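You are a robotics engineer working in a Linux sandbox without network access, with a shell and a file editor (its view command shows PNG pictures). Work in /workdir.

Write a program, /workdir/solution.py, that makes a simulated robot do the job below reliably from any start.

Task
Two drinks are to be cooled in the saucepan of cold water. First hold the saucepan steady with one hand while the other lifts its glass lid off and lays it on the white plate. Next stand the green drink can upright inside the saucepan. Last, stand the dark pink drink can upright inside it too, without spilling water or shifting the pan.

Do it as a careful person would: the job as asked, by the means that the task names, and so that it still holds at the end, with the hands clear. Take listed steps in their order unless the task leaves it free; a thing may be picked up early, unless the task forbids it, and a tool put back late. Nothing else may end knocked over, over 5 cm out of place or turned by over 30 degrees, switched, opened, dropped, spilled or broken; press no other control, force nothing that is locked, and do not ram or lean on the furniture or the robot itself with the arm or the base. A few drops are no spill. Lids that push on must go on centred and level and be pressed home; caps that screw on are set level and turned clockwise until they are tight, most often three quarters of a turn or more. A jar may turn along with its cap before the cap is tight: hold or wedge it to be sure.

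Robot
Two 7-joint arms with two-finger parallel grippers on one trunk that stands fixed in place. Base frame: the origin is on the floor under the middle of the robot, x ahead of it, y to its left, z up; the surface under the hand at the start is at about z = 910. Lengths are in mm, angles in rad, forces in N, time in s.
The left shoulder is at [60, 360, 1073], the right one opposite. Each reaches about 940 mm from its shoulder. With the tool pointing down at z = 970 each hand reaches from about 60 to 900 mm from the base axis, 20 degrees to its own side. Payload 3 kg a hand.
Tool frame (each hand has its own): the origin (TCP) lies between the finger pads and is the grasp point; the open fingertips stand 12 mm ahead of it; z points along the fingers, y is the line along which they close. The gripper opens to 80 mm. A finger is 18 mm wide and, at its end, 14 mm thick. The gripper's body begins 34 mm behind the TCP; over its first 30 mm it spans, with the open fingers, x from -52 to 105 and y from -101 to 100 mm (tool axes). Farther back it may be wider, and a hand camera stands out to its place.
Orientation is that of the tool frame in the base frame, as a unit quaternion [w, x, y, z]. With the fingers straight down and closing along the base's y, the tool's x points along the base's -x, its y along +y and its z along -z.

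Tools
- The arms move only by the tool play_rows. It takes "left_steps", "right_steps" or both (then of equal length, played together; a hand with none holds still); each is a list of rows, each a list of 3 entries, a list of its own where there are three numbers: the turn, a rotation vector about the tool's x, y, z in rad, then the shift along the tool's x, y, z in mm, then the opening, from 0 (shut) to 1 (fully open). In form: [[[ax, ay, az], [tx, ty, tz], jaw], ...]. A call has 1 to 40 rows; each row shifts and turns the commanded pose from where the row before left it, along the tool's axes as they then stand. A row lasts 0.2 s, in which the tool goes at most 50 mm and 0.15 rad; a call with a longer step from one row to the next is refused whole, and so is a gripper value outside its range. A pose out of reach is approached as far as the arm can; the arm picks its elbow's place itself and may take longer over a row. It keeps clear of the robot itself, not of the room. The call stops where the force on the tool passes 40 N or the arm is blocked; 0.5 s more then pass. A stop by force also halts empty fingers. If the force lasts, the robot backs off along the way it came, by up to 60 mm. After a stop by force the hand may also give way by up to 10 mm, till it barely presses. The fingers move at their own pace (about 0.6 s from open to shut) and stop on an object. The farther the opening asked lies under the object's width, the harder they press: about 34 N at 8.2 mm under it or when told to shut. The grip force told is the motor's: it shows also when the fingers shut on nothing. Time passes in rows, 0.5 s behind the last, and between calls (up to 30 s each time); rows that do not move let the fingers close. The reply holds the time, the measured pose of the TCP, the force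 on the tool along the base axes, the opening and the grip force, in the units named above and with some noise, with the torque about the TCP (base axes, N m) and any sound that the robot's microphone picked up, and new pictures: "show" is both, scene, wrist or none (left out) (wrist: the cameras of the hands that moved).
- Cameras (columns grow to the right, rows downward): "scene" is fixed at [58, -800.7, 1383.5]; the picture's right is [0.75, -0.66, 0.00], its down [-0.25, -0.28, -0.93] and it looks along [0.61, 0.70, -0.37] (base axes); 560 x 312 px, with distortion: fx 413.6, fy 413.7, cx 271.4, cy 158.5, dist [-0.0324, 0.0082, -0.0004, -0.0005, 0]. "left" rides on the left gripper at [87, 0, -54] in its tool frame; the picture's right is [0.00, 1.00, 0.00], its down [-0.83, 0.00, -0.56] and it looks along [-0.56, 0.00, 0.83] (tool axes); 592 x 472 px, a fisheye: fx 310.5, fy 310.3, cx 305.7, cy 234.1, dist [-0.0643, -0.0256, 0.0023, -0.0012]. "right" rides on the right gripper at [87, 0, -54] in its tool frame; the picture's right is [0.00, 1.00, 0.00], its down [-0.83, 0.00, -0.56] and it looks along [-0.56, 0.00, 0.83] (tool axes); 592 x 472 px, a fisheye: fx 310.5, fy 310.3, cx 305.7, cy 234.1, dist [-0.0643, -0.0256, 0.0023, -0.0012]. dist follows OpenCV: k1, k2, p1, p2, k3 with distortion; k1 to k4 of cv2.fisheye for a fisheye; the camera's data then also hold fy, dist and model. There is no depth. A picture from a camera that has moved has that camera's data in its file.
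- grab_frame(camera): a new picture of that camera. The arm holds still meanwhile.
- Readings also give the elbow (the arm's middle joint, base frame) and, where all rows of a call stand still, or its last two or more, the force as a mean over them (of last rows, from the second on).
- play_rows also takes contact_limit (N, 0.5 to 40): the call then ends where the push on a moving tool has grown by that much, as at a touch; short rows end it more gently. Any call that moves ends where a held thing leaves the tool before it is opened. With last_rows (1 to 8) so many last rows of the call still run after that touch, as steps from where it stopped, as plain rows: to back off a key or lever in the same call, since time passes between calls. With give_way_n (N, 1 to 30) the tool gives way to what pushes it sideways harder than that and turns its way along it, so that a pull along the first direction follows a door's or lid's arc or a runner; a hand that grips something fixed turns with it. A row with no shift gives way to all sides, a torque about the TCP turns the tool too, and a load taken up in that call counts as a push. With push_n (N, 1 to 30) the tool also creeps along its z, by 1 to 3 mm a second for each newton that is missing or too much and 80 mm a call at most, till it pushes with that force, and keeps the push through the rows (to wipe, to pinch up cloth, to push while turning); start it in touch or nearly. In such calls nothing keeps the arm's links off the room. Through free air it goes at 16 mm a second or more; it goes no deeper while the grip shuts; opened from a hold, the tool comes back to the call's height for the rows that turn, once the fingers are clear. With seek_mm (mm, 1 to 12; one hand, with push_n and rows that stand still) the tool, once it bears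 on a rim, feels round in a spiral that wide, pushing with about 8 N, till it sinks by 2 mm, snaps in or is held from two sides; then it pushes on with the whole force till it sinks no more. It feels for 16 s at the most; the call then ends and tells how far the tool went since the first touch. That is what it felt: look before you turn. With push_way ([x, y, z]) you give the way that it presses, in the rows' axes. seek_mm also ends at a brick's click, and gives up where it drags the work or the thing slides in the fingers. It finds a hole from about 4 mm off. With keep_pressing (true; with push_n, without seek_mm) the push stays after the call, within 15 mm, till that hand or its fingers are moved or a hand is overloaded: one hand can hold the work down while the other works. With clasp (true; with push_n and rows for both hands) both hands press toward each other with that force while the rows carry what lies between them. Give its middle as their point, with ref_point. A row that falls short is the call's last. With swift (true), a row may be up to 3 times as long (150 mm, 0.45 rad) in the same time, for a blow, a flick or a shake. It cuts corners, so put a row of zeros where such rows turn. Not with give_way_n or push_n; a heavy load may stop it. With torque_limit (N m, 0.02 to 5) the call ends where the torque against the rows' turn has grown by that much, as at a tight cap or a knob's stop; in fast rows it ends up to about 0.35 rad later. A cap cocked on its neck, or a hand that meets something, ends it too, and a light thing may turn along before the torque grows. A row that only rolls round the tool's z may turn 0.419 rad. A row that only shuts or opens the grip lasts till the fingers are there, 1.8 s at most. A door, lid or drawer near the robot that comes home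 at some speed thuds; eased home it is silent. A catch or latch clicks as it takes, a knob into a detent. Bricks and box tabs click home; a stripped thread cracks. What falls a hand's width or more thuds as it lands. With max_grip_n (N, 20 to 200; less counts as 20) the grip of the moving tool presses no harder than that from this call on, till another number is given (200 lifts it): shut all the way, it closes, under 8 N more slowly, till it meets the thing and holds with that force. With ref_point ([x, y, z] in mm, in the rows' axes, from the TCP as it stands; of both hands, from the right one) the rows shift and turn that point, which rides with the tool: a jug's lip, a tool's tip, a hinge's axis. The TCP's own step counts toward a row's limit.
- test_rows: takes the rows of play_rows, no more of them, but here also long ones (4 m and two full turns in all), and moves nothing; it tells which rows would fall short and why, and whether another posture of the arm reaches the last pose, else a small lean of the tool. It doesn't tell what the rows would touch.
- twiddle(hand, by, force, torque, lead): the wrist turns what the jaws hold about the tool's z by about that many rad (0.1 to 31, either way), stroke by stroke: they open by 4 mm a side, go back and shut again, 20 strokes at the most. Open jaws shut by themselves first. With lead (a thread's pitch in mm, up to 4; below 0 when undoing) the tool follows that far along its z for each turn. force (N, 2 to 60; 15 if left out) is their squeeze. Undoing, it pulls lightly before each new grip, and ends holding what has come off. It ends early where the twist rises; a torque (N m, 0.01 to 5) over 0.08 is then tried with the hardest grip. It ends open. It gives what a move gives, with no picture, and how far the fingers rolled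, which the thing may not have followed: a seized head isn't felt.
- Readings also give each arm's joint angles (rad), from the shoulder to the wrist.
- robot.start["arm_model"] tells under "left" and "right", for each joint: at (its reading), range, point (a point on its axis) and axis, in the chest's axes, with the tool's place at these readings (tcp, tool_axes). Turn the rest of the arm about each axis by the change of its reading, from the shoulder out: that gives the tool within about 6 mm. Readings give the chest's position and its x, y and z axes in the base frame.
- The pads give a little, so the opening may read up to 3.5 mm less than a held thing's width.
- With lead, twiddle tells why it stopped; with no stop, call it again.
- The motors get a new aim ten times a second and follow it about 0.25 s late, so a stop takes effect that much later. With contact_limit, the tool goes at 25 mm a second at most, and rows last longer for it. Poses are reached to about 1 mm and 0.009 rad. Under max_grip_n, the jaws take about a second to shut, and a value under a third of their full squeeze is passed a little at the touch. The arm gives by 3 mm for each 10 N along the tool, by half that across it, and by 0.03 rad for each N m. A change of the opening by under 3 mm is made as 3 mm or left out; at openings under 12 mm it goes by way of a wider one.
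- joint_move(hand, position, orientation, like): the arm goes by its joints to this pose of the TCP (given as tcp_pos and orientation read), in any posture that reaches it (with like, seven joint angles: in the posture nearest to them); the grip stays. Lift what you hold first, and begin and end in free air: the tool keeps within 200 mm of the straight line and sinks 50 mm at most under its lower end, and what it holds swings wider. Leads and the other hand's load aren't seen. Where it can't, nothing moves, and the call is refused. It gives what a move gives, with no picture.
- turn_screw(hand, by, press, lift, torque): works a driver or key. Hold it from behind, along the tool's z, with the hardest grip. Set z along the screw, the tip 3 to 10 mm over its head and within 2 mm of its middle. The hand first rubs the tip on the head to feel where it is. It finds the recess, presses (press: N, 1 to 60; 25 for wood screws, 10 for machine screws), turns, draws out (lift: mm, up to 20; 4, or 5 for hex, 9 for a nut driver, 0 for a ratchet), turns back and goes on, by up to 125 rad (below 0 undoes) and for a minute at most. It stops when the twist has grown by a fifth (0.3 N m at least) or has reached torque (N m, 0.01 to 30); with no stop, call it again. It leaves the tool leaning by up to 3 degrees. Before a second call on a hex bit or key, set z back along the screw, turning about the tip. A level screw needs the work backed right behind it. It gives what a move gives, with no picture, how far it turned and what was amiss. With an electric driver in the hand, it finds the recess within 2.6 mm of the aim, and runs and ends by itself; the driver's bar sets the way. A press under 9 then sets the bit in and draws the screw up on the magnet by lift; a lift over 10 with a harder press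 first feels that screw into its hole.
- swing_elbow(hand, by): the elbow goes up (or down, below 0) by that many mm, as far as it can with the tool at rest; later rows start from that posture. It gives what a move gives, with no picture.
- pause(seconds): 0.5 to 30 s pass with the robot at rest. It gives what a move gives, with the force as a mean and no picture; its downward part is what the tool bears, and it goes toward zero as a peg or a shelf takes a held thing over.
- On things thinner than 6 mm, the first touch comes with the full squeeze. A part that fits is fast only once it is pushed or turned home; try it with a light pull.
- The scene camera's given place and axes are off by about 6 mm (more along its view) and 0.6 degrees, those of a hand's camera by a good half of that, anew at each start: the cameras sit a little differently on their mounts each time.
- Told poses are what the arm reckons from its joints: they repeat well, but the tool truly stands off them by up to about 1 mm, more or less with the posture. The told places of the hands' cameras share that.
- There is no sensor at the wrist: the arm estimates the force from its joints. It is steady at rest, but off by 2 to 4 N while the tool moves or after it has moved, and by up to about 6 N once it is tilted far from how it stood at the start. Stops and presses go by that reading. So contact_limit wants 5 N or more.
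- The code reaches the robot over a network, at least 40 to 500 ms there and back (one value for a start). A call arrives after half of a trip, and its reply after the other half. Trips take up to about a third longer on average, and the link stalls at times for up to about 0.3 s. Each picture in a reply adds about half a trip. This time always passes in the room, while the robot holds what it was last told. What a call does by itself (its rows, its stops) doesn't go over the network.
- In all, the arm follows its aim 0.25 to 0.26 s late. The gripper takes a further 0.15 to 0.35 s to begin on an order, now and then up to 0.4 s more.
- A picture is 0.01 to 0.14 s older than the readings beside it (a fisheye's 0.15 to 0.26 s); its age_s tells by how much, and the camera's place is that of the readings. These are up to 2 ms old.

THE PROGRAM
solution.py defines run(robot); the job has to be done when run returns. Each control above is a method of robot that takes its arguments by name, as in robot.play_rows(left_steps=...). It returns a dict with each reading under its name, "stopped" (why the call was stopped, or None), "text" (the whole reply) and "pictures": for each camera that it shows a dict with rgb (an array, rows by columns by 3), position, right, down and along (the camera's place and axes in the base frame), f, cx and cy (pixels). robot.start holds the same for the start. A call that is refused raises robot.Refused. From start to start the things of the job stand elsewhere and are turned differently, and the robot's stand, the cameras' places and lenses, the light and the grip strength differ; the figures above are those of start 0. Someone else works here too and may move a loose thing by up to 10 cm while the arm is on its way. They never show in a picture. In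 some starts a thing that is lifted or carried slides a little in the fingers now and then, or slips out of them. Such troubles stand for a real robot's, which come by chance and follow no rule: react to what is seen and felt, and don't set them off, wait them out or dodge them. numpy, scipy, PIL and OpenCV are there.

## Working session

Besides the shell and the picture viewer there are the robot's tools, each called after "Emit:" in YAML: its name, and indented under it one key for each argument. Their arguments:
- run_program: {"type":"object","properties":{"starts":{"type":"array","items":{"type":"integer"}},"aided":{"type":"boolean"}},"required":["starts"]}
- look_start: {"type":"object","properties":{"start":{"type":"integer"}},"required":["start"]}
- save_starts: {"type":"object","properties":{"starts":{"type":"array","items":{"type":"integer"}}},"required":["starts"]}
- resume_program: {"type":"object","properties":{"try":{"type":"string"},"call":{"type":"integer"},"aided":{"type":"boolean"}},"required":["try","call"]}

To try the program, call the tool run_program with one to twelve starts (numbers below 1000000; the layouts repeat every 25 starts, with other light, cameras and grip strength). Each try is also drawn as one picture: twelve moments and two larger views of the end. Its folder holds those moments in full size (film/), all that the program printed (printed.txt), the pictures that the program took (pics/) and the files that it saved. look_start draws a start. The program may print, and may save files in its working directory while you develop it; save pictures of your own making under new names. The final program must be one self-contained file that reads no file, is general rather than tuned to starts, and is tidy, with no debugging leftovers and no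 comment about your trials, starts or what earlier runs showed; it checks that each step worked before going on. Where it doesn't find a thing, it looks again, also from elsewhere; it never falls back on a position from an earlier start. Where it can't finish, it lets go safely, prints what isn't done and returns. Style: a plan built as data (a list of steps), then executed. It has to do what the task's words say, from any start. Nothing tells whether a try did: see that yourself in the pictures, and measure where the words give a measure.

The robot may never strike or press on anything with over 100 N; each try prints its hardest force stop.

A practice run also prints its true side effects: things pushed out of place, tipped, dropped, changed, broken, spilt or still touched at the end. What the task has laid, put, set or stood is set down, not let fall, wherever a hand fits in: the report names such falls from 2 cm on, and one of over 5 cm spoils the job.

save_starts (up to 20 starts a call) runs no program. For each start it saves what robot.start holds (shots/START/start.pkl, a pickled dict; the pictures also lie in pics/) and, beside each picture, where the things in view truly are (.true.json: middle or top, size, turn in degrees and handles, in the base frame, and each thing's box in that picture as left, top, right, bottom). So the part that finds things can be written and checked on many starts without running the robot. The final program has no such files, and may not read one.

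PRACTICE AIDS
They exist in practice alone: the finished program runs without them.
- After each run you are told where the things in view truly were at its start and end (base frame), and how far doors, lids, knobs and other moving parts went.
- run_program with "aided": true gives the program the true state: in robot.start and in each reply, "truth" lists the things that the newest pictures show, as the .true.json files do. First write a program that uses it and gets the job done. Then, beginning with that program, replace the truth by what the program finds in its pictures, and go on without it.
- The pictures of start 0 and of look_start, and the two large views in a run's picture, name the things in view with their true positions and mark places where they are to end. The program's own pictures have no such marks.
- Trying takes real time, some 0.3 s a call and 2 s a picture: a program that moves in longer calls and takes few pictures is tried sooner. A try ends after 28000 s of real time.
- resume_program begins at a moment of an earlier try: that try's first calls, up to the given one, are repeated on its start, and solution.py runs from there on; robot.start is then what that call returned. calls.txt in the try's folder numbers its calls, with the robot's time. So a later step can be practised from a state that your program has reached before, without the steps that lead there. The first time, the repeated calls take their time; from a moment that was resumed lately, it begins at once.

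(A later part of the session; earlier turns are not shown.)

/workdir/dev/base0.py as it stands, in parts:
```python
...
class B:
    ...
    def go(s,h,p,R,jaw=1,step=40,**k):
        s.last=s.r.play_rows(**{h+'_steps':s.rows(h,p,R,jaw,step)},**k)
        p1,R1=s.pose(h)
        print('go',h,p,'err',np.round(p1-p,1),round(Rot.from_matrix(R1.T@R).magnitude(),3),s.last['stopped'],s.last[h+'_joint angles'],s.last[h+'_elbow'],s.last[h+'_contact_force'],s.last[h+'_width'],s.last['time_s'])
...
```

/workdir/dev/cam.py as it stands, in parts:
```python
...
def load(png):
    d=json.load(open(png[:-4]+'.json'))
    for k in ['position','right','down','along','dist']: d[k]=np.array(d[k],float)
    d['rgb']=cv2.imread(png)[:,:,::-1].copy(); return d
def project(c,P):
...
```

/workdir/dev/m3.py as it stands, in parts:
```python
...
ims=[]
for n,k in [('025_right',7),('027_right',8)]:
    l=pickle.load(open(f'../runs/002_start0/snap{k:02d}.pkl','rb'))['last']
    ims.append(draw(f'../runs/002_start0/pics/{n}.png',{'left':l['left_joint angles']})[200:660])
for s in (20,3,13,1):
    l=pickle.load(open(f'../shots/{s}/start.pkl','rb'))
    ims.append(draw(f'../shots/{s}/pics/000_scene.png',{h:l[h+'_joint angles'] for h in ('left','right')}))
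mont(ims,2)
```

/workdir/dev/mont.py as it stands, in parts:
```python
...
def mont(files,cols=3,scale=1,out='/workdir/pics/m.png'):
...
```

View /workdir/pics/m.png

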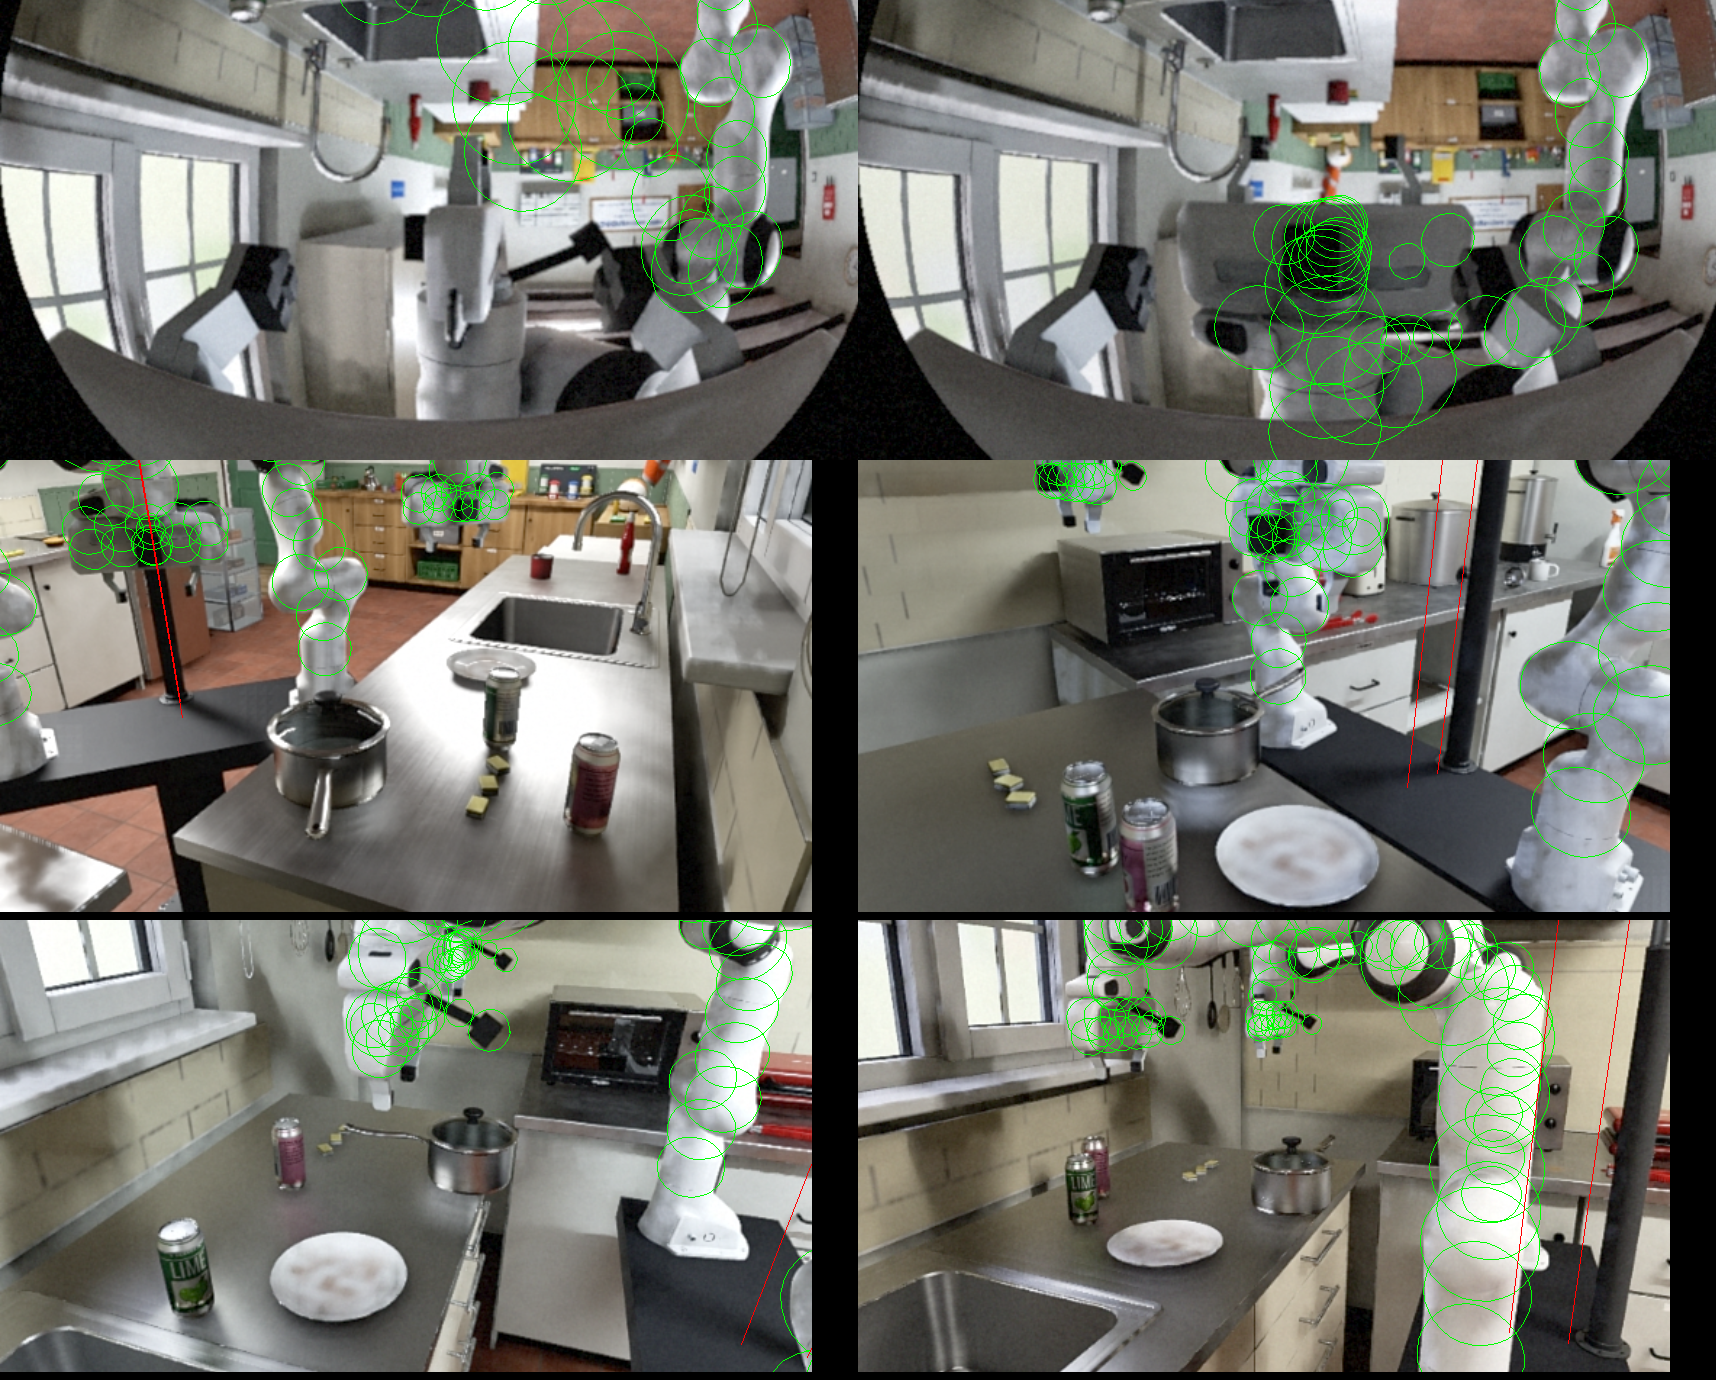

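```bash
cd /workdir/dev; sed -i "s/('025_right',7),('027_right',8)/('025_right',8),('027_right',9)/; s/for s in (20,3,13,1)/for s in ()/; s/^mont(ims,2)//" m3.py; cat >> m3.py <<'E'
G=[cv2.cvtColor(load(f'../shots/{s}/pics/000_{h}.png')['rgb'],cv2.COLOR_RGB2GRAY).astype(np.float32) for s in range(40) for h in ('left','right')]
print({(load(f'../shots/{s}/pics/000_left.png')['f'],load(f'../shots/{s}/pics/000_left.png')['cx']) for s in range(40)})
res={}
for name,(x0,x1) in {'a':(105,215),'b':(400,510)}.items():
    y0,y1=300,400
    T=G[1][y0:y1,x0:x1]
    for it in range(4):
        offs=[];acc=0;big=0
        for g in G:
            r=cv2.matchTemplate(g[y0-30:y1+30,x0-30:x1+30],T,cv2.TM_CCOEFF_NORMED); r=cv2.resize(r,None,fx=4,fy=4,interpolation=cv2.INTER_CUBIC)
            _,_,_,(u,v)=cv2.minMaxLoc(r); offs.append(((u+.5)/4-.5-30,(v+.5)/4-.5-30))
        offs=np.array(offs); m=offs.mean(0)
        big=np.mean([cv2.warpAffine(g,np.float32([[1,0,m[0]-o[0]],[0,1,m[1]-o[1]]]),(592,472)) for g,o in zip(G,offs)],0)
        T=big[y0:y1,x0:x1]
    print(name,offs.std(0),np.abs(offs-m).max(0)); res[name]=big
    im=cv2.cvtColor(cv2.resize((np.clip(big[295:400,x0-10:x1+10]/200,0,1)**.7*255).astype(np.uint8),None,fx=6,fy=6,interpolation=cv2.INTER_CUBIC),cv2.COLOR_GRAY2BGR)
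    for x in range((x0-1)//10*10,x1+10,10):
        for y in range(300,400,10): cv2.circle(im,(int((x-x0+10.5)*6),int((y-294.5)*6)),1,(0,255,255),-1)
        cv2.putText(im,str(x),(int((x-x0+10.5)*6)-10,12),0,.4,(0,255,0))
    for y in range(300,400,10): cv2.putText(im,str(y),(0,int((y-294.5)*6)+4),0,.4,(0,255,0))
    ims.append(im)
pickle.dump(res,open('fing.pkl','wb'))
mont(ims,2)
E
python3 m3.py
```

```text
{(310.5, 305.7)}
a [6.39735968 6.02261039] [18.66875 17.44375]
b [8.11652864 6.24751122] [18.115625 17.796875]
```

View /workdir/pics/m.png

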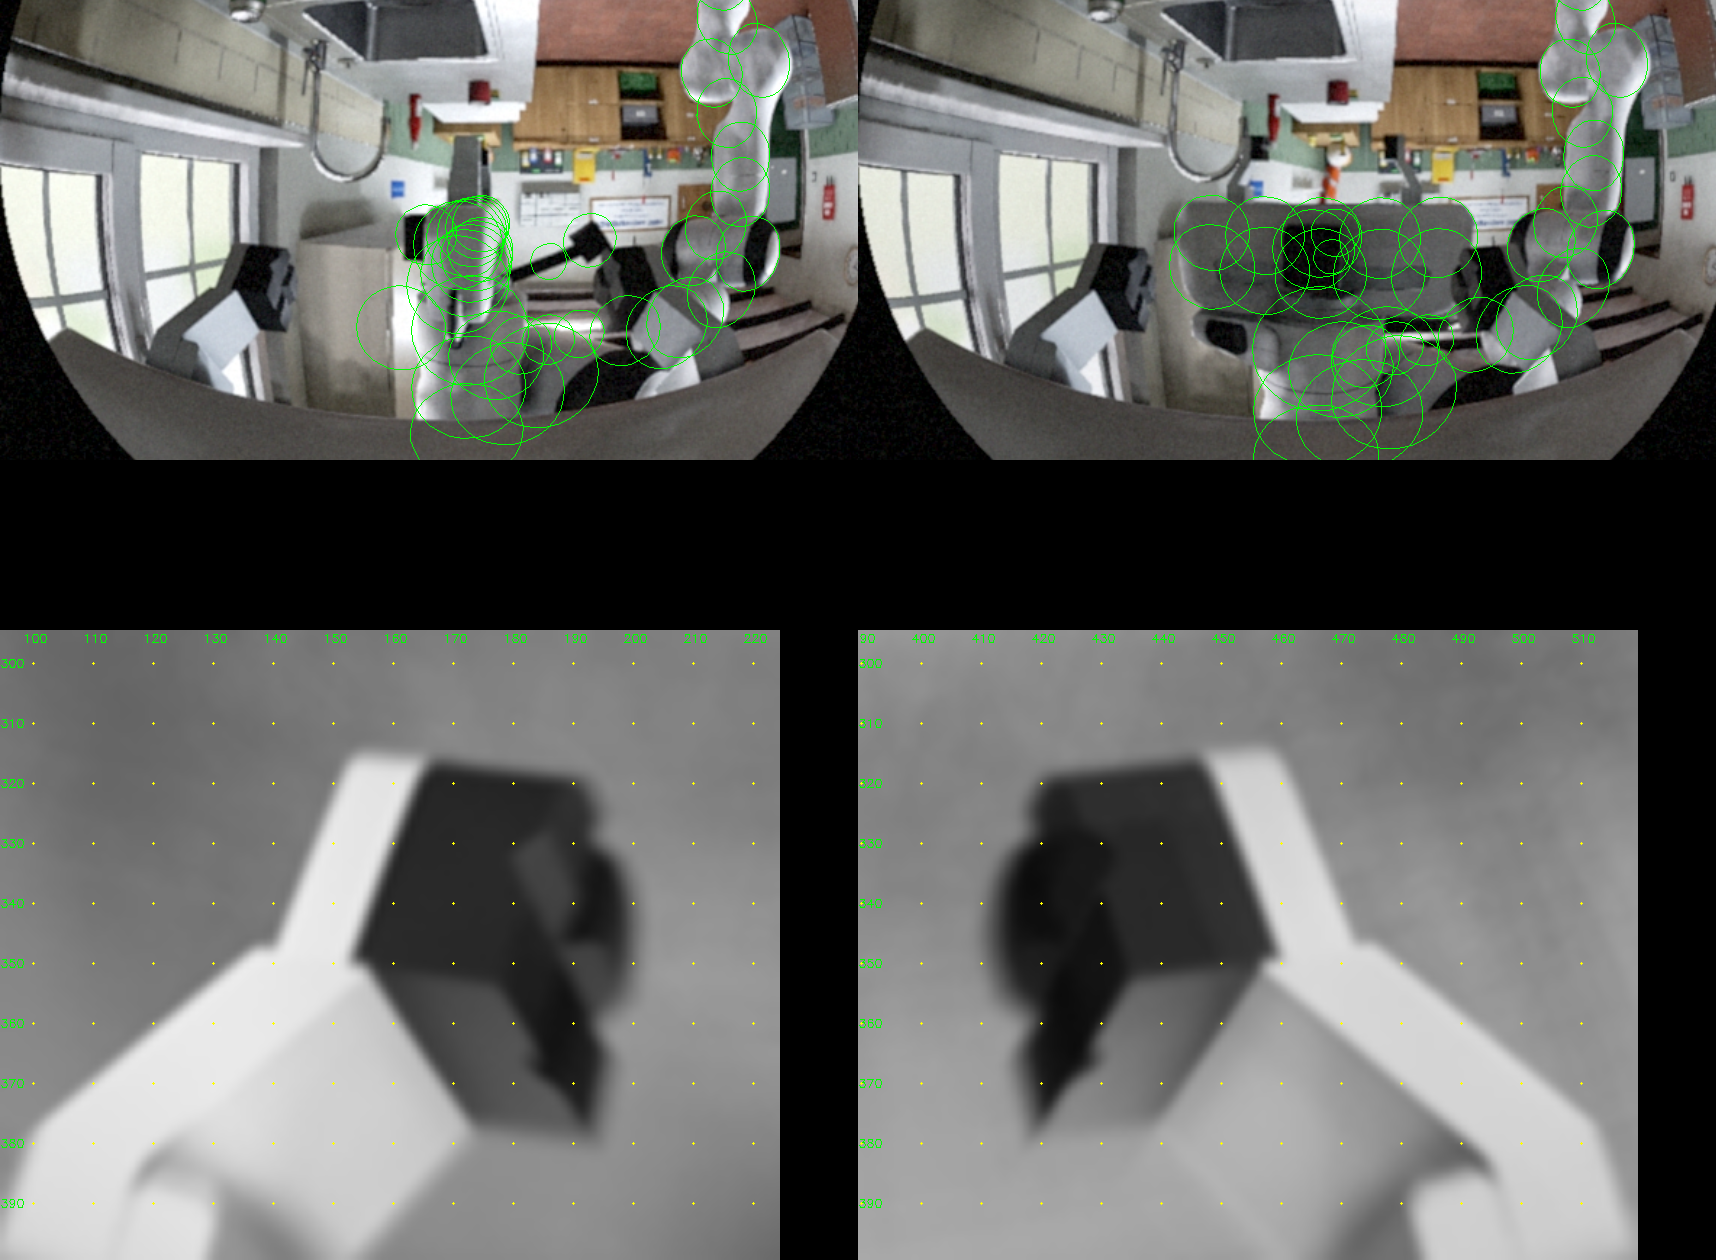

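```bash
mkdir -p /workdir/src; cd /workdir/src; cat > a_head.py <<'E'
"""Cool two drink cans in a saucepan of water.

One hand holds the pan by its handle while the other lays the lid on the plate;
then the green and the pink can are stood in the pan. Things are found by
fitting their outlines to the camera pictures, and moves are chosen among
sampled grasps with a model of both arms. Units: mm, rad, N, s; base frame.
"""
from dataclasses import dataclass

import cv2
import numpy as np
from scipy.spatial.transform import Rotation

SIDES = ("left", "right")
OTHER = {"left": "right", "right": "left"}
CANS = ("green can", "pink can")
UP = np.array([0.0, 0.0, 1.0])

# The counter; depths count from its front edge.
COUNTER_Z = 910.0
WALL_DEPTH = 615.0
SILL_DEPTH, SILL_Z = 550.0, 1140.0
FREE_Z = 1065.0  # nothing that stands on the counter reaches this high

# The things; heights count from a thing's foot.
PAN_RADIUS, PAN_HEIGHT, PAN_FLOOR = 89.0, 91.0, 5.0
HANDLE_END, HANDLE_HEIGHT, HANDLE_WIDTH = 255.0, 84.0, 21.0
LID_RADIUS, LID_SEAT, LID_ON_PLATE = 90.0, 86.0, 12.0
KNOB_RADIUS, KNOB_TOP = 20.0, 58.0
PLATE_RADIUS, PLATE_HEIGHT = 99.0, 20.0
CAN_RADIUS, CAN_HEIGHT = 29.0, 134.0
SLOT_OFFSET = 39.0  # from the pan's axis to the axis of a can in it

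JAW_SPAN = 80.0
LID_GRIP, CAN_GRIP = 50.0, 113.0  # height of the TCP over the foot of what it holds


class Trouble(Exception):
    """A step did not go as planned."""


# ---------------------------------------------------------------- geometry

def heading(angle):
    """Level unit vectors at the given angles from the base's x."""
    angle = np.asarray(angle, float)
    return np.stack([np.cos(angle), np.sin(angle), np.zeros_like(angle)], -1)


def bearing(vector):
    return np.arctan2(vector[..., 1], vector[..., 0])


def level_distance(a, b):
    return np.hypot(a[..., 0] - b[..., 0], a[..., 1] - b[..., 1])


def at_height(point, z):
    return point + (np.asarray(z) - point[..., 2])[..., None] * UP


def turned(axis, angle):
    """Rotation matrices about an axis."""
    return Rotation.from_rotvec(np.asarray(angle, float)[..., None] * axis).as_matrix()


def turn_between(start, end):
    """Rotation vectors, in base axes, that take one set of axes to another."""
    m = end @ np.swapaxes(start, -1, -2)
    skew = np.stack([m[..., 2, 1] - m[..., 1, 2], m[..., 0, 2] - m[..., 2, 0],
                     m[..., 1, 0] - m[..., 0, 1]], -1) / 2
    sine = np.linalg.norm(skew, axis=-1) + 1e-12
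    angle = np.arctan2(sine, (np.trace(m, axis1=-2, axis2=-1) - 1) / 2)
    return skew * (angle / sine)[..., None]


def tool_axes(azimuth, lean=0.0, roll=0.0):
    """Axes of a tool that points down, leant toward an azimuth and rolled about its z."""
    down = np.diag([-1.0, 1.0, -1.0])
    return turned(UP, azimuth) @ turned([0, -1, 0], lean) @ down @ turned(UP, roll)


def between(start, end, share):
    """The pose (position, axes) at a share of the straight way from one pose to another."""
    turn = Rotation.from_rotvec(share * turn_between(start[1], end[1])).as_matrix()
    return start[0] + share * (end[0] - start[0]), turn @ start[1]


E
cat > b_arm.py <<'E'
# ---------------------------------------------------------------- the arms

class Arm:
    """Kinematics and bulk of one arm. Postures come in batches of shape (n, 7)."""

    # Modified Denavit-Hartenberg rows: length, offset, twist in quarter turns.
    LINKS = ((0, 0, 0), (0, 0, -1), (0, 316, 1), (82.5, 0, 1), (-82.5, 384, -1), (0, 0, 1), (88, 0, 1))
    TOOL_LENGTH = 207.0
    STRAIGHT_ELBOW = 0.47
    # Balls that enclose the arm: frame (7 is the tool), x, y, z, radius. The last four are fingers.
    BALLS = np.array(
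        [(1, 0, -160, 0, 60), (2, 0, 0, -95, 60), (2, 45, 30, -40, 58), (2, 82, 55, 0, 58),
         (3, 0, 0, 55, 58), (3, -50, 45, 30, 58), (3, -82, 105, 0, 60), (4, 0, 0, -225, 58),
         (4, 0, 40, -180, 48), (4, 0, 78, -125, 34), (4, 0, 90, -65, 36), (4, 0, 80, 0, 52),
         (4, 0, 5, 0, 56), (5, 45, 5, 0, 52), (5, 88, 35, 0, 50), (5, 88, -15, 0, 48),
         (7, 0, 0, -137, 47), (7, 0, 62, -123, 30), (7, 0, -62, -123, 30),
         (7, 92, 0, -62, 20), (7, 60, 0, -78, 14), (7, -35, 0, -58, 24)]
        + [(7, 0, y, z, r) for y in (-79, -40, 0, 40, 79) for z, r in ((-57, 27), (-82, 32))]
        + [(7, 0, s * y, z, r) for s in (-1, 1) for y, z, r in ((48, 3, 10), (56, -20, 12))], float)
    RADII = BALLS[:, 4]
    BODY = np.arange(len(BALLS)) < len(BALLS) - 4

    def __init__(self, side, start):
        model = start["arm_model"][side]
        self.shoulder = np.add(start["chest position"], model["point"][0])
        self.low, self.high = np.array(model["range"], float).T
        self.low[3] = self.STRAIGHT_ELBOW
        self.mirror = np.sign(model["axis"][0][2])
        self.signs = np.array([self.mirror, 1, self.mirror, -1, self.mirror, -1, self.mirror])

    def frames(self, postures):
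        """Origins (n, 8, 3) and axes (n, 8, 3, 3) of the seven links and the tool."""
        angles = postures * self.signs + [0, 0, 0, 0, 0, np.pi, 0]
        cos, sin = np.cos(angles).T[..., None], np.sin(angles).T[..., None]
        x, y, z = (np.tile(axis, (len(angles), 1)) for axis in np.eye(3))
        origin, origins, axes = self.shoulder, [], []
        for (length, offset, twist), c, s in zip(self.LINKS, cos, sin):
            if twist:
                y, z = twist * z, -twist * y
            origin = origin + length * x + offset * z
            x, y = c * x + s * y, c * y - s * x
            origins.append(origin)
            axes.append(np.stack([x, y, z], -1))
        origins.append(origin + self.TOOL_LENGTH * z)
        axes.append(np.stack([-x, -y, z], -1))
        return np.stack(origins, 1), np.stack(axes, 1)

    def pose(self, posture):
        origins, axes = self.frames(posture[None])
        return origins[0, 7], axes[0, 7]

    def balls(self, postures):
        """Centres of the enclosing balls, for postures of any leading shape."""
        origins, axes = self.frames(postures.reshape(-1, 7))
        frame = self.BALLS[:, 0].astype(int)
        centres = origins[:, frame] + np.einsum("nbij,bj->nbi", axes[:, frame], self.BALLS[:, 1:4])
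        return centres.reshape(postures.shape[:-1] + (len(frame), 3)).astype(np.float32)

    def solve(self, postures, pose, rounds):
        """Go to poses by the least joint motion, as the robot does: (postures, reached)."""
        for done in range(rounds + 1):
            origins, axes = self.frames(postures)
            error = np.hstack([(pose[0] - origins[:, 7]) / 1000, turn_between(axes[:, 7], pose[1])])
            if done == rounds:
                break
            spin = axes[:, :7, :, 2] * self.signs[:, None]
            columns = np.concatenate([np.cross(spin, origins[:, 7:] - origins[:, :7]) / 1000, spin], 2)
            gram = np.swapaxes(columns, 1, 2) @ columns + 2e-5 * np.eye(6)
            step = (columns @ np.linalg.solve(gram, error[..., None]))[..., 0]
            step /= np.maximum(1, np.abs(step).max(1, keepdims=True) / 0.4)
            postures = np.clip(postures + step, self.low + 0.08, self.high - 0.08)
        return postures, np.linalg.norm(error, axis=1) < 1e-3

    def follow(self, postures, poses, steps=4):
        """Postures (n, m, 7) along straight legs through poses, and whether all were reached."""
        track, fine = [postures], np.ones(len(postures), bool)
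        for start, end in zip(poses, poses[1:]):
            for step in range(1, steps + 1):
                postures, reached = self.solve(postures, between(start, end, step / steps), 4)
                fine &= reached
                track.append(postures)
        return np.stack(track, 1), fine

    def postures_at(self, pose, rng):
        """One posture, with a random place of the elbow, for each of many poses."""
        count = len(pose[0])
        direction = bearing(pose[0] - self.shoulder)
        seeds = np.tile([0.0, 0.4, 0.0, 1.6, 0.0, 1.1, 0.0], (count, 1))
        seeds[:, 2] = rng.normal(0, 0.6, count)
        seeds[:, 0] = self.mirror * direction - 0.8 * seeds[:, 2]
        roll = self.mirror * (direction + np.pi / 2 - bearing(pose[1][:, :, 1]))
        middle = (self.low[6] + self.high[6]) / 2
        seeds[:, 6] = (roll - middle + np.pi) % (2 * np.pi) - np.pi + middle
        return self.solve(seeds, pose, 20)

    def strain(self, track):
        """A cost for tracks that come near joint limits or wind the joints a long way."""
        room = np.minimum(track - self.low, self.high - track).min((1, 2))
        travel = np.abs(np.diff(track, axis=1)).max(2).sum(1)
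        return 6 * np.maximum(0, 0.35 - room) + 0.15 * travel


def ball_gap(centres, radii, others, other_radii):
    """The least gap from each set of balls (..., b, 3) to one other set (c, 3)."""
    squares = (centres ** 2).sum(-1)[..., None] + (others ** 2).sum(-1) - 2 * centres @ others.T
    return (np.sqrt(np.maximum(squares, 0)) - np.float32(radii[:, None] + other_radii)).min((-1, -2))


E
cat > c_world.py <<'E'
# ---------------------------------------------------------------- what is known of the room

@dataclass
class Thing:
    foot: np.ndarray  # the middle of its underside
    yaw: float = 0.0  # where the pan's handle, or the top of a lying can, points
    lying: bool = False


def drums_of(name, thing):
    """Upright cylinders (x, y, radius, bottom, top) that enclose a thing."""
    if thing.lying:
        parts = [(along, 34, 0, 2 * CAN_RADIUS) for along in (-45, -15, 15, 45)]
    elif name == "pan":
        parts = [(0, PAN_RADIUS, 0, PAN_HEIGHT)]
        parts += [(along, 13, HANDLE_HEIGHT - 7, HANDLE_HEIGHT + 7 + 0.15 * max(0, along - 200))
                  for along in np.arange(105, HANDLE_END, 20)]
    elif name == "lid":
        parts = [(0, LID_RADIUS, 0, 12), (0, 62, 0, 28), (0, KNOB_RADIUS, 0, KNOB_TOP)]
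    elif name == "plate":
        parts = [(0, PLATE_RADIUS, 0, PLATE_HEIGHT)]
    else:
        parts = [(0, CAN_RADIUS, 0, CAN_HEIGHT - 8), (0, CAN_RADIUS - 4, 0, CAN_HEIGHT)]
    z = thing.foot[2]
    return [(*(thing.foot + along * heading(thing.yaw))[:2], radius, z + bottom, z + top)
            for along, radius, bottom, top in parts]


def box_gap(across, above):
    """Signed distance to a solid, from the signed distances to two faces at right angles."""
    return np.hypot(np.maximum(across, 0), np.maximum(above, 0)) + np.minimum(np.maximum(across, above), 0)


class World:
    """The counter's front edge and the things on the counter, as last seen."""

    def __init__(self):
        self.things = {}
        self.inward = None  # level unit vector from the front edge toward the wall
        self.edge = None  # the front edge's distance from the base's origin

    def depth(self, points):
        return points @ self.inward - self.edge

    def sideways(self, points):
        """How far points lie along the counter beyond the outermost of the things."""
        along = np.cross(UP, self.inward)
        spread = [thing.foot @ along for thing in self.things.values()]
        return np.maximum(points @ along - max(spread), min(spread) - points @ along)

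    def room_gap(self, centres, radii):
        """Gap from balls to the counter, the wall, the sill and the counter's unsurveyed ends."""
        depth, z = self.depth(centres), centres[..., 2]
        gaps = [z - COUNTER_Z, WALL_DEPTH - depth, box_gap(SILL_DEPTH - depth, SILL_Z - z),
                box_gap(300 - depth, 270 - self.sideways(centres))]
        return np.minimum.reduce(gaps) - radii

    def thing_gap(self, names, centres, radius=0.0, half_height=0.0):
        """Gap from points, or from upright cylinders round them, to the named things."""
        gap = np.full(centres.shape[:-1], 1e3, np.float32)
        for name in names:
            for x, y, size, bottom, top in np.float32(drums_of(name, self.things[name])):
                across = np.hypot(centres[..., 0] - x, centres[..., 1] - y) - size - radius
                above = np.maximum(centres[..., 2] - top, bottom - centres[..., 2]) - half_height
                gap = np.minimum(gap, box_gap(across, above))
        return gap

    def others(self, *names):
        return [name for name in self.things if name not in names]

    def arm_gap(self, balls, but=None):
        """The least gap from an arm to the room and to all things but one, for each posture."""
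        gaps = np.minimum(self.room_gap(balls, Arm.RADII) - 10,
                          self.thing_gap(self.others(but), balls) - Arm.RADII)
        return gaps.min(-1)

    def supposing(self, name, thing):
        """A copy of this world in which one thing is elsewhere."""
        world = World()
        world.inward, world.edge, world.things = self.inward, self.edge, {**self.things, name: thing}
        return world

    def in_pan(self, name):
        return level_distance(self.things[name].foot, self.things["pan"].foot) < PAN_RADIUS - 20


E
cat > d_plan.py <<'E'
# ---------------------------------------------------------------- planning

@dataclass
class Motion:
    """One way for a hand to take a thing and, for a transfer, to put it elsewhere."""
    side: str
    cost: float
    poses: dict  # name of a waypoint: (position, axes)
    entry: np.ndarray  # the posture at the "hover" waypoint
    track: np.ndarray  # postures along the whole motion, the one at the grasp first
    target: int = 0  # which of the offered places it goes to


CARRY = ("raised", "aloft", "via", "above")
MIN_GAP = 5.0


def shortfall(gap, wanted):
    return np.maximum(0, 1 - gap / wanted)


def approach(arm, postures, grasp):
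    """The waypoints close before a grasp pose and, in free air, above it."""
    position, axes = grasp
    near, far = position - 70 * axes[..., 2], position - 110 * axes[..., 2]
    hang = position[:, 2] - (arm.balls(postures)[..., 2] - Arm.RADII)[:, Arm.BALLS[:, 0] >= 5].min(1)
    return (near, axes), (at_height(far, np.maximum(FREE_Z + 25 + hang, FREE_Z + 100)), axes)


def select(poses, keep):
    return {name: (position[keep], axes[keep]) for name, (position, axes) in poses.items()}


def rate_motions(world, arm, side, name, poses, postures, onward, cost, targets):
    """Follow sampled waypoints from their grasps and return the sound motions, best first."""
    inward, fine = arm.follow(postures, [poses[key] for key in ("grasp", "near", "hover")], 3)
    outward, reached = arm.follow(postures, [poses[key] for key in ("grasp",) + onward])
    keep = np.flatnonzero(fine & reached)
    track = np.concatenate([inward, outward], 1)[keep]
    balls = arm.balls(track)
    gap = world.arm_gap(balls, but=name).min(1)
    coming = balls[:, :inward.shape[1]]
    palm_gap = (world.thing_gap([name], coming) - Arm.RADII)[..., Arm.BODY].min((1, 2))
    sound = (gap > MIN_GAP) & (palm_gap > 0) & in_free_air(world, coming[:, -1])
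    cost = cost[keep] + arm.strain(track) + 3 * shortfall(gap, 25) + shortfall(palm_gap, 6)
    motions = [Motion(side, cost[i], select(poses, keep[i]), inward[keep[i], -1], track[i], targets[keep[i]])
               for i in np.flatnonzero(sound)]
    return sorted(motions, key=lambda motion: motion.cost)


def carried_path(poses):
    """Closely spaced TCP positions (..., m, 3) along the carrying legs of a transfer."""
    corners = [poses[key][0] for key in CARRY]
    return np.concatenate([np.linspace(a, b, 12, axis=-2) for a, b in zip(corners, corners[1:])], -2)


def plan_transfers(world, arm, side, name, places, rng, count=1200):
    """Ways for one hand to carry the lid or a standing can, upright, to one of some places."""
    grip, radius, height = (LID_GRIP, LID_RADIUS, 30) if name == "lid" else (CAN_GRIP, CAN_RADIUS, CAN_HEIGHT)
    targets = rng.integers(len(places), size=count)
    start = np.tile(world.things[name].foot + grip * UP, (count, 1))
    end = np.asarray(places)[targets] + grip * UP
    lean = np.maximum(0, rng.uniform(-0.15, 1.1, count))
    flipped = rng.random(count) < 0.25
    azimuths = [bearing(point - arm.shoulder) + rng.normal(0, 1, count) * rng.choice([0.15, 0.8], count)
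                for point in (start, end)]
    first, last = (tool_axes(azimuth, lean, np.pi * flipped) for azimuth in azimuths)

    clear = COUNTER_Z + PAN_HEIGHT + 28 + grip
    extra = rng.choice([0, 0, 45, 90, 150], count)
    detour = rng.choice([0, 0, 1], count) * rng.uniform(-220, 220, count)
    aloft = at_height(start - (rng.choice([0, 110], count) * np.sin(lean))[:, None] * heading(azimuths[0]),
                      clear + extra)
    above = at_height(end, clear + extra * rng.integers(2, size=count))
    via = at_height((aloft + above) / 2, clear + extra) + detour[:, None] * heading(bearing(end - start) + np.pi / 2)
    poses = {"grasp": (start, first), "raised": (start + 22 * UP, first), "aloft": (aloft, first),
             "via": (via, between((aloft, first), (above, last), 0.5)[1]), "above": (above, last),
             "down": (end, last)}

    load = carried_path(poses) + (height / 2 - grip) * UP
    load_gap = np.minimum(world.thing_gap(world.others(name), load, radius, height / 2),
                          WALL_DEPTH - radius - world.depth(load)).min(1)
    cost = 1.2 * lean ** 2 + 0.5 * flipped + extra / 200 + np.abs(detour) / 400 + 2 * shortfall(load_gap, 25)
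    postures, keep = arm.postures_at(poses["grasp"], rng)
    keep &= load_gap > MIN_GAP
    if not keep.any():
        return []
    poses, postures = select(poses, keep), postures[keep]
    poses["near"], poses["hover"] = approach(arm, postures, poses["grasp"])
    poses["off"], poses["away"] = (
        (at_height(position, np.maximum(position[:, 2], z)), axes) for position, axes, z in (
            (poses["down"][0] - 25 * poses["down"][1][..., 2] + 30 * UP, poses["down"][1], 0),
            (poses["down"][0] - 80 * poses["down"][1][..., 2], poses["down"][1], poses["hover"][0][:, 2])))
    return rate_motions(world, arm, side, name, poses, postures, CARRY + ("down", "off", "away"),
                        cost[keep], targets[keep])


def plan_holds(world, arm, side, rng, count=2000):
    """Ways for one hand to grip the pan's handle, from above or slanted round it."""
    pan = world.things["pan"]
    along = rng.uniform(135, 225, count)
    lean = rng.uniform(-1.0, 1.0, count)
    slant = rng.choice([0, 1, 1], count) * rng.uniform(-1.1, 1.1, count)
    flipped = rng.random(count) < 0.5
    height = HANDLE_HEIGHT + 0.15 * np.maximum(0, along - 200)
    position = pan.foot + along[:, None] * heading(pan.yaw) + height[:, None] * UP
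    axes = turned(heading(pan.yaw), slant) @ tool_axes(np.full(count, pan.yaw + np.pi), lean, np.pi * flipped)
    postures, keep = arm.postures_at((position, axes), rng)
    if not keep.any():
        return []
    poses = select({"grasp": (position, axes)}, keep)
    poses["near"], poses["hover"] = approach(arm, postures[keep], poses["grasp"])
    cost = 0.5 * lean ** 2 + 2.0 * np.abs(slant) + np.abs(along - 190) / 100
    return rate_motions(world, arm, side, "pan", poses, postures[keep], (), cost[keep], np.zeros(count, int))


def lid_balls(poses):
    """Balls that enclose the lid all along a transfer."""
    path = np.vstack([carried_path(poses), np.linspace(poses["above"][0], poses["down"][0], 5)])
    centres = path[:, None] + 72 * heading(np.arange(16) * np.pi / 8) + (10 - LID_GRIP) * UP
    return np.float32(centres.reshape(-1, 3)), np.full(16 * len(path), 22.0)


def plan_lid_move(world, arms, rng):
    """The best pair of a hold on the handle and a transfer of the lid that keep apart."""
    place = world.things["plate"].foot + LID_ON_PLATE * UP
    best, best_cost = None, np.inf
    for side in SIDES:
        holder = arms[OTHER[side]]
        transfers = plan_transfers(world, arms[side], side, "lid", [place], rng)
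        holds = plan_holds(world, holder, OTHER[side], rng) if transfers else []
        if not holds:
            continue
        held = holder.balls(np.array([hold.track[0] for hold in holds]))
        hold_costs = np.array([hold.cost for hold in holds])
        for transfer in transfers:
            alive = np.flatnonzero(hold_costs + transfer.cost < best_cost)
            gap = np.full(len(alive), np.inf)
            obstacles = [(balls, Arm.RADII) for balls in arms[side].balls(transfer.track)]
            for balls, radii in obstacles + [lid_balls(transfer.poses)]:
                gap = np.minimum(gap, ball_gap(held[alive], Arm.RADII, balls, radii))
                costs = hold_costs[alive] + transfer.cost + 4 * shortfall(gap, 45)
                keep = (gap > 2 * MIN_GAP) & (costs < best_cost)
                alive, gap, costs = alive[keep], gap[keep], costs[keep]
                if not len(alive):
                    break
            else:
                best, best_cost = (holds[alive[costs.argmin()]], transfer), costs.min()
    return best, best_cost


def plan_either(world, arms, name, places, rng):
    """Transfers by either hand, best first."""
    motions = [motion for side in SIDES for motion in plan_transfers(world, arms[side], side, name, places, rng)]
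    return sorted(motions, key=lambda motion: motion.cost)


def plan_can_move(world, arms, name, rng):
    """The best transfer of a can into the pan, across from where the other can is or will go."""
    floor = world.things["pan"].foot + PAN_FLOOR * UP
    mate = CANS[1 - CANS.index(name)]
    if world.in_pan(mate):
        slot = floor + SLOT_OFFSET * heading(bearing(floor - world.things[mate].foot))
        return next(iter(plan_either(world, arms, name, [slot], rng)), None)
    slots = floor + SLOT_OFFSET * heading(np.arange(12) * np.pi / 6)
    by_slot = {}
    for motion in plan_either(world, arms, name, slots, rng):
        by_slot.setdefault(motion.target, motion)

    def cost_of_both(motion):
        later = world.supposing(name, Thing(slots[motion.target]))
        sequels = plan_either(later, arms, mate, [2 * floor - slots[motion.target]], rng)
        return motion.cost + (sequels[0].cost if sequels else 20)

    return min(list(by_slot.values())[:5], key=cost_of_both, default=None)


def in_free_air(world, balls):
    """Whether an arm is clear of the room and over anything that may stand on the counter."""
    over = box_gap(-60 - world.depth(balls), balls[..., 2] - FREE_Z) - Arm.RADII
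    return (over.min(-1) > 0) & (world.arm_gap(balls) > 12)


def plan_route(world, arm, start, goal, other_balls, rng):
    """Postures that lead an arm through free air to a goal, or None."""
    def gaps(postures):
        balls = arm.balls(postures)
        over = (box_gap(-60 - world.depth(balls), balls[..., 2] - FREE_Z) - Arm.RADII).min(-1)
        return np.minimum.reduce([over + 15, world.arm_gap(balls),
                                  ball_gap(balls, Arm.RADII, other_balls, Arm.RADII) - 5])

    wanted = min(25, gaps(np.array([start, goal])).min() - 3)

    def clear(route):
        return all(gaps(np.linspace(a, b, 3 + int(np.abs(b - a).max() / 0.05))).min() > wanted
                   for a, b in zip(route, route[1:]))

    if clear([start, goal]):
        return [start, goal]
    for spread in np.linspace(0.1, 0.9, 1500):
        shares = np.sort(rng.random(rng.integers(1, 3)))[:, None]
        stops = start + shares * (goal - start) + rng.normal(0, spread, (len(shares), 7))
        stops = np.clip(stops, arm.low + 0.15, arm.high - 0.15)
        if gaps(stops).min() > wanted and clear([start, *stops, goal]):
            return [start, *stops, goal]
    return None


E
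cd ../dev; cat > lib.py <<'E'
import glob, json, pickle, time, sys
exec(compile(''.join(open(f).read() for f in sorted(glob.glob('/workdir/src/[a-y]_*.py'))),'sol','exec'))
np.set_printoptions(precision=2,suppress=True,linewidth=170)
def start_truth(s):
    out={}
    for c in ('scene','left','right'):
        for o in json.load(open(f'/workdir/shots/{s}/pics/000_{c}.true.json'))['things']:
            if 'centre' in o: out[(o['name'],tuple(o['centre']))]=o
    return list(out.values())
def true_world(s):
    import cam
    st=pickle.load(open(f'/workdir/shots/{s}/start.pkl','rb')); w=World(); cans=[]
    for o in start_truth(s):
        f=np.array([*o['centre'][:2],o.get('foot_top_z',[0])[0]])
        if o['name']=='saucepan lid': w.things['lid']=Thing(f); w.things['pan']=Thing(at_height(f,910),np.radians(o['yaw']))
        if o['name']=='greasy plate': w.things['plate']=Thing(f)
        if o['name']=='drink can':
            g=0
            for p in st['pictures'].values():
                uv=cam.project(p,f+np.random.uniform([-15,-15,15],[15,15,100],(200,3))).astype(int); H,W=p['rgb'].shape[:2]
                px=p['rgb'][uv[:,1].clip(0,H-1),uv[:,0].clip(0,W-1)].astype(float); g+=(px[:,1]-px[:,0]).mean()
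            cans.append((g,f))
        if 'tablet' in o['name']:
            w.inward=heading(np.pi/4 if s%25==20 else 0.); w.edge=f@w.inward-360
    cans.sort(key=lambda c:-c[0]); w.things['green can']=Thing(cans[0][1]); w.things['pink can']=Thing(cans[1][1])
    return st,w
def descr(m):
    R=m.poses['grasp'][1]
    return f"{m.side[0]} c{m.cost:.1f} lean{np.degrees(np.arccos(-R[2,2])):.0f} sl{np.degrees(np.arcsin(R[2,1])):.0f} cam{R[2,0]:.1f}"+(f" h{m.poses['via'][0][2]:.0f}" if 'via' in m.poses else '')
E
cat > tplan.py <<'E'
from lib import *
for s in map(int,sys.argv[1:]):
    st,w=true_world(s); arms={h:Arm(h,st) for h in SIDES}; rng=np.random.default_rng(0); t=time.time()
    b,c=plan_lid_move(w,arms,rng); out=f'{s} lid {c:.1f} '+(' + '.join(map(descr,b)) if b else 'NONE')+f' {time.time()-t:.0f}s'
    w.things['lid']=Thing(w.things['plate'].foot+12*UP)
    for n in CANS:
        t=time.time(); m=plan_can_move(w,arms,n,rng); out+=' | '+(descr(m) if m else 'NONE')+f' {time.time()-t:.0f}s'
        if m: w.things[n]=Thing(m.poses['down'][0]-CAN_GRIP*UP)
    print(out,flush=True)
E
export OMP_NUM_THREADS=1 OPENBLAS_NUM_THREADS=1; python3 tplan.py $(seq 0 12) > /tmp/a & python3 tplan.py $(seq 13 24) > /tmp/b; wait; cat /tmp/a /tmp/b
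```

```text
0 lid 2.1 r c1.1 lean29 sl-27 cam-0.2 + l c1.0 lean10 sl0 cam-0.2 h1079 2s | l c1.7 lean15 sl0 cam-0.3 h1142 4s | r c2.2 lean17 sl0 cam-0.3 h1187 1s
1 lid 1.1 r c0.2 lean3 sl0 cam-0.1 + l c0.9 lean3 sl0 cam-0.0 h1079 2s | l c1.7 lean13 sl0 cam-0.2 h1142 3s | l c2.4 lean23 sl0 cam-0.4 h1187 1s
2 lid 1.4 r c0.5 lean12 sl8 cam-0.2 + l c0.9 lean1 sl0 cam-0.0 h1079 2s | NONE 1s | l c1.7 lean13 sl0 cam-0.2 h1142 4s
3 lid 2.0 r c1.1 lean22 sl-20 cam0.1 + l c0.9 lean0 sl0 cam0.0 h1079 2s | l c1.6 lean6 sl0 cam-0.1 h1142 5s | l c1.9 lean4 sl0 cam-0.1 h1187 1s
13 lid 2.6 r c0.8 lean17 sl-17 cam-0.1 + l c1.3 lean33 sl0 cam-0.5 h1079 2s | l c1.7 lean7 sl0 cam-0.1 h1142 3s | r c2.5 lean23 sl0 cam-0.4 h1187 0s
14 lid 5.5 r c2.5 lean56 sl-47 cam0.4 + l c2.1 lean28 sl0 cam-0.5 h1229 3s | r c1.7 lean7 sl0 cam-0.1 h1142 2s | r c4.9 lean33 sl0 cam-0.6 h1142 0s
15 lid 2.7 r c1.7 lean39 sl-38 cam0.2 + l c1.0 lean3 sl0 cam-0.0 h1079 2s | NONE 0s | r c3.2 lean24 sl0 cam-0.4 h1142 2s
16 lid 3.8 r c0.5 lean33 sl0 cam-0.5 + l c3.3 lean0 sl0 cam0.0 h1124 7s | NONE 1s | l c1.6 lean4 sl0 cam-0.1 h1142 4s
17 lid 1.2 r c0.2 lean13 sl0 cam-0.2 + l c1.1 lean15 sl0 cam-0.3 h1079 1s | l c3.9 lean32 sl0 cam-0.5 h1232 4s | r c2.4 lean16 sl0 cam-0.3 h1142 1s
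18 lid 1.9 l c0.5 lean34 sl0 cam-0.6 + r c1.4 lean11 sl0 cam-0.2 h1124 2s | l c1.6 lean7 sl0 cam-0.1 h1142 2s | r c4.0 lean34 sl0 cam-0.6 h1232 0s
19 lid 1.6 r c0.6 lean27 sl0 cam0.5 + l c1.0 lean1 sl0 cam-0.0 h1079 2s | l c2.7 lean22 sl0 cam-0.4 h1142 4s | l c3.1 lean25 sl0 cam-0.4 h1142 1s
20 lid 5.7 r c2.4 lean41 sl-41 cam0.0 + l c1.0 lean6 sl0 cam-0.1 h1079 1s | l c1.6 lean0 sl0 cam0.0 h1142 2s | l c3.1 lean26 sl0 cam-0.4 h1142 0s
21 lid 1.5 r c0.4 lean17 sl0 cam0.3 + l c1.0 lean5 sl0 cam-0.1 h1079 2s | l c1.6 lean7 sl0 cam-0.1 h1142 3s | NONE 0s
22 lid 1.1 r c0.2 lean0 sl0 cam0.0 + l c1.0 lean3 sl0 cam-0.0 h1079 2s | r c2.2 lean23 sl0 cam-0.4 h1142 2s | r c3.2 lean32 sl0 cam-0.5 h1187 0s
23 lid 1.4 r c0.2 lean14 sl0 cam-0.2 + l c1.3 lean22 sl0 cam-0.4 h1079 2s | l c2.6 lean24 sl0 cam-0.4 h1142 2s | r c2.7 lean20 sl0 cam-0.3 h1187 0s
24 lid 5.1 r c2.5 lean56 sl-47 cam0.4 + l c1.8 lean21 sl0 cam-0.4 h1169 1s | l c1.7 lean18 sl0 cam-0.3 h1142 2s | NONE 0sTraceback (most recent call last):
  File "/workdir/dev/tplan.py", line 4, in <module>
    b,c=plan_lid_move(w,arms,rng); out=f'{s} lid {c:.1f} '+(' + '.join(map(descr,b)) if b else 'NONE')+f' {time.time()-t:.0f}s'
        ~~~~~~~~~~~~~^^^^^^^^^^^^
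  File "sol", line 412, in plan_lid_move
  File "sol", line 364, in plan_transfers
  File "sol", line 239, in depth
ValueError: matmul: Input operand 1 does not have enough dimensions (has 0, gufunc core with signature (n?,k),(k,m?)->(n?,m?) requires 1)
```

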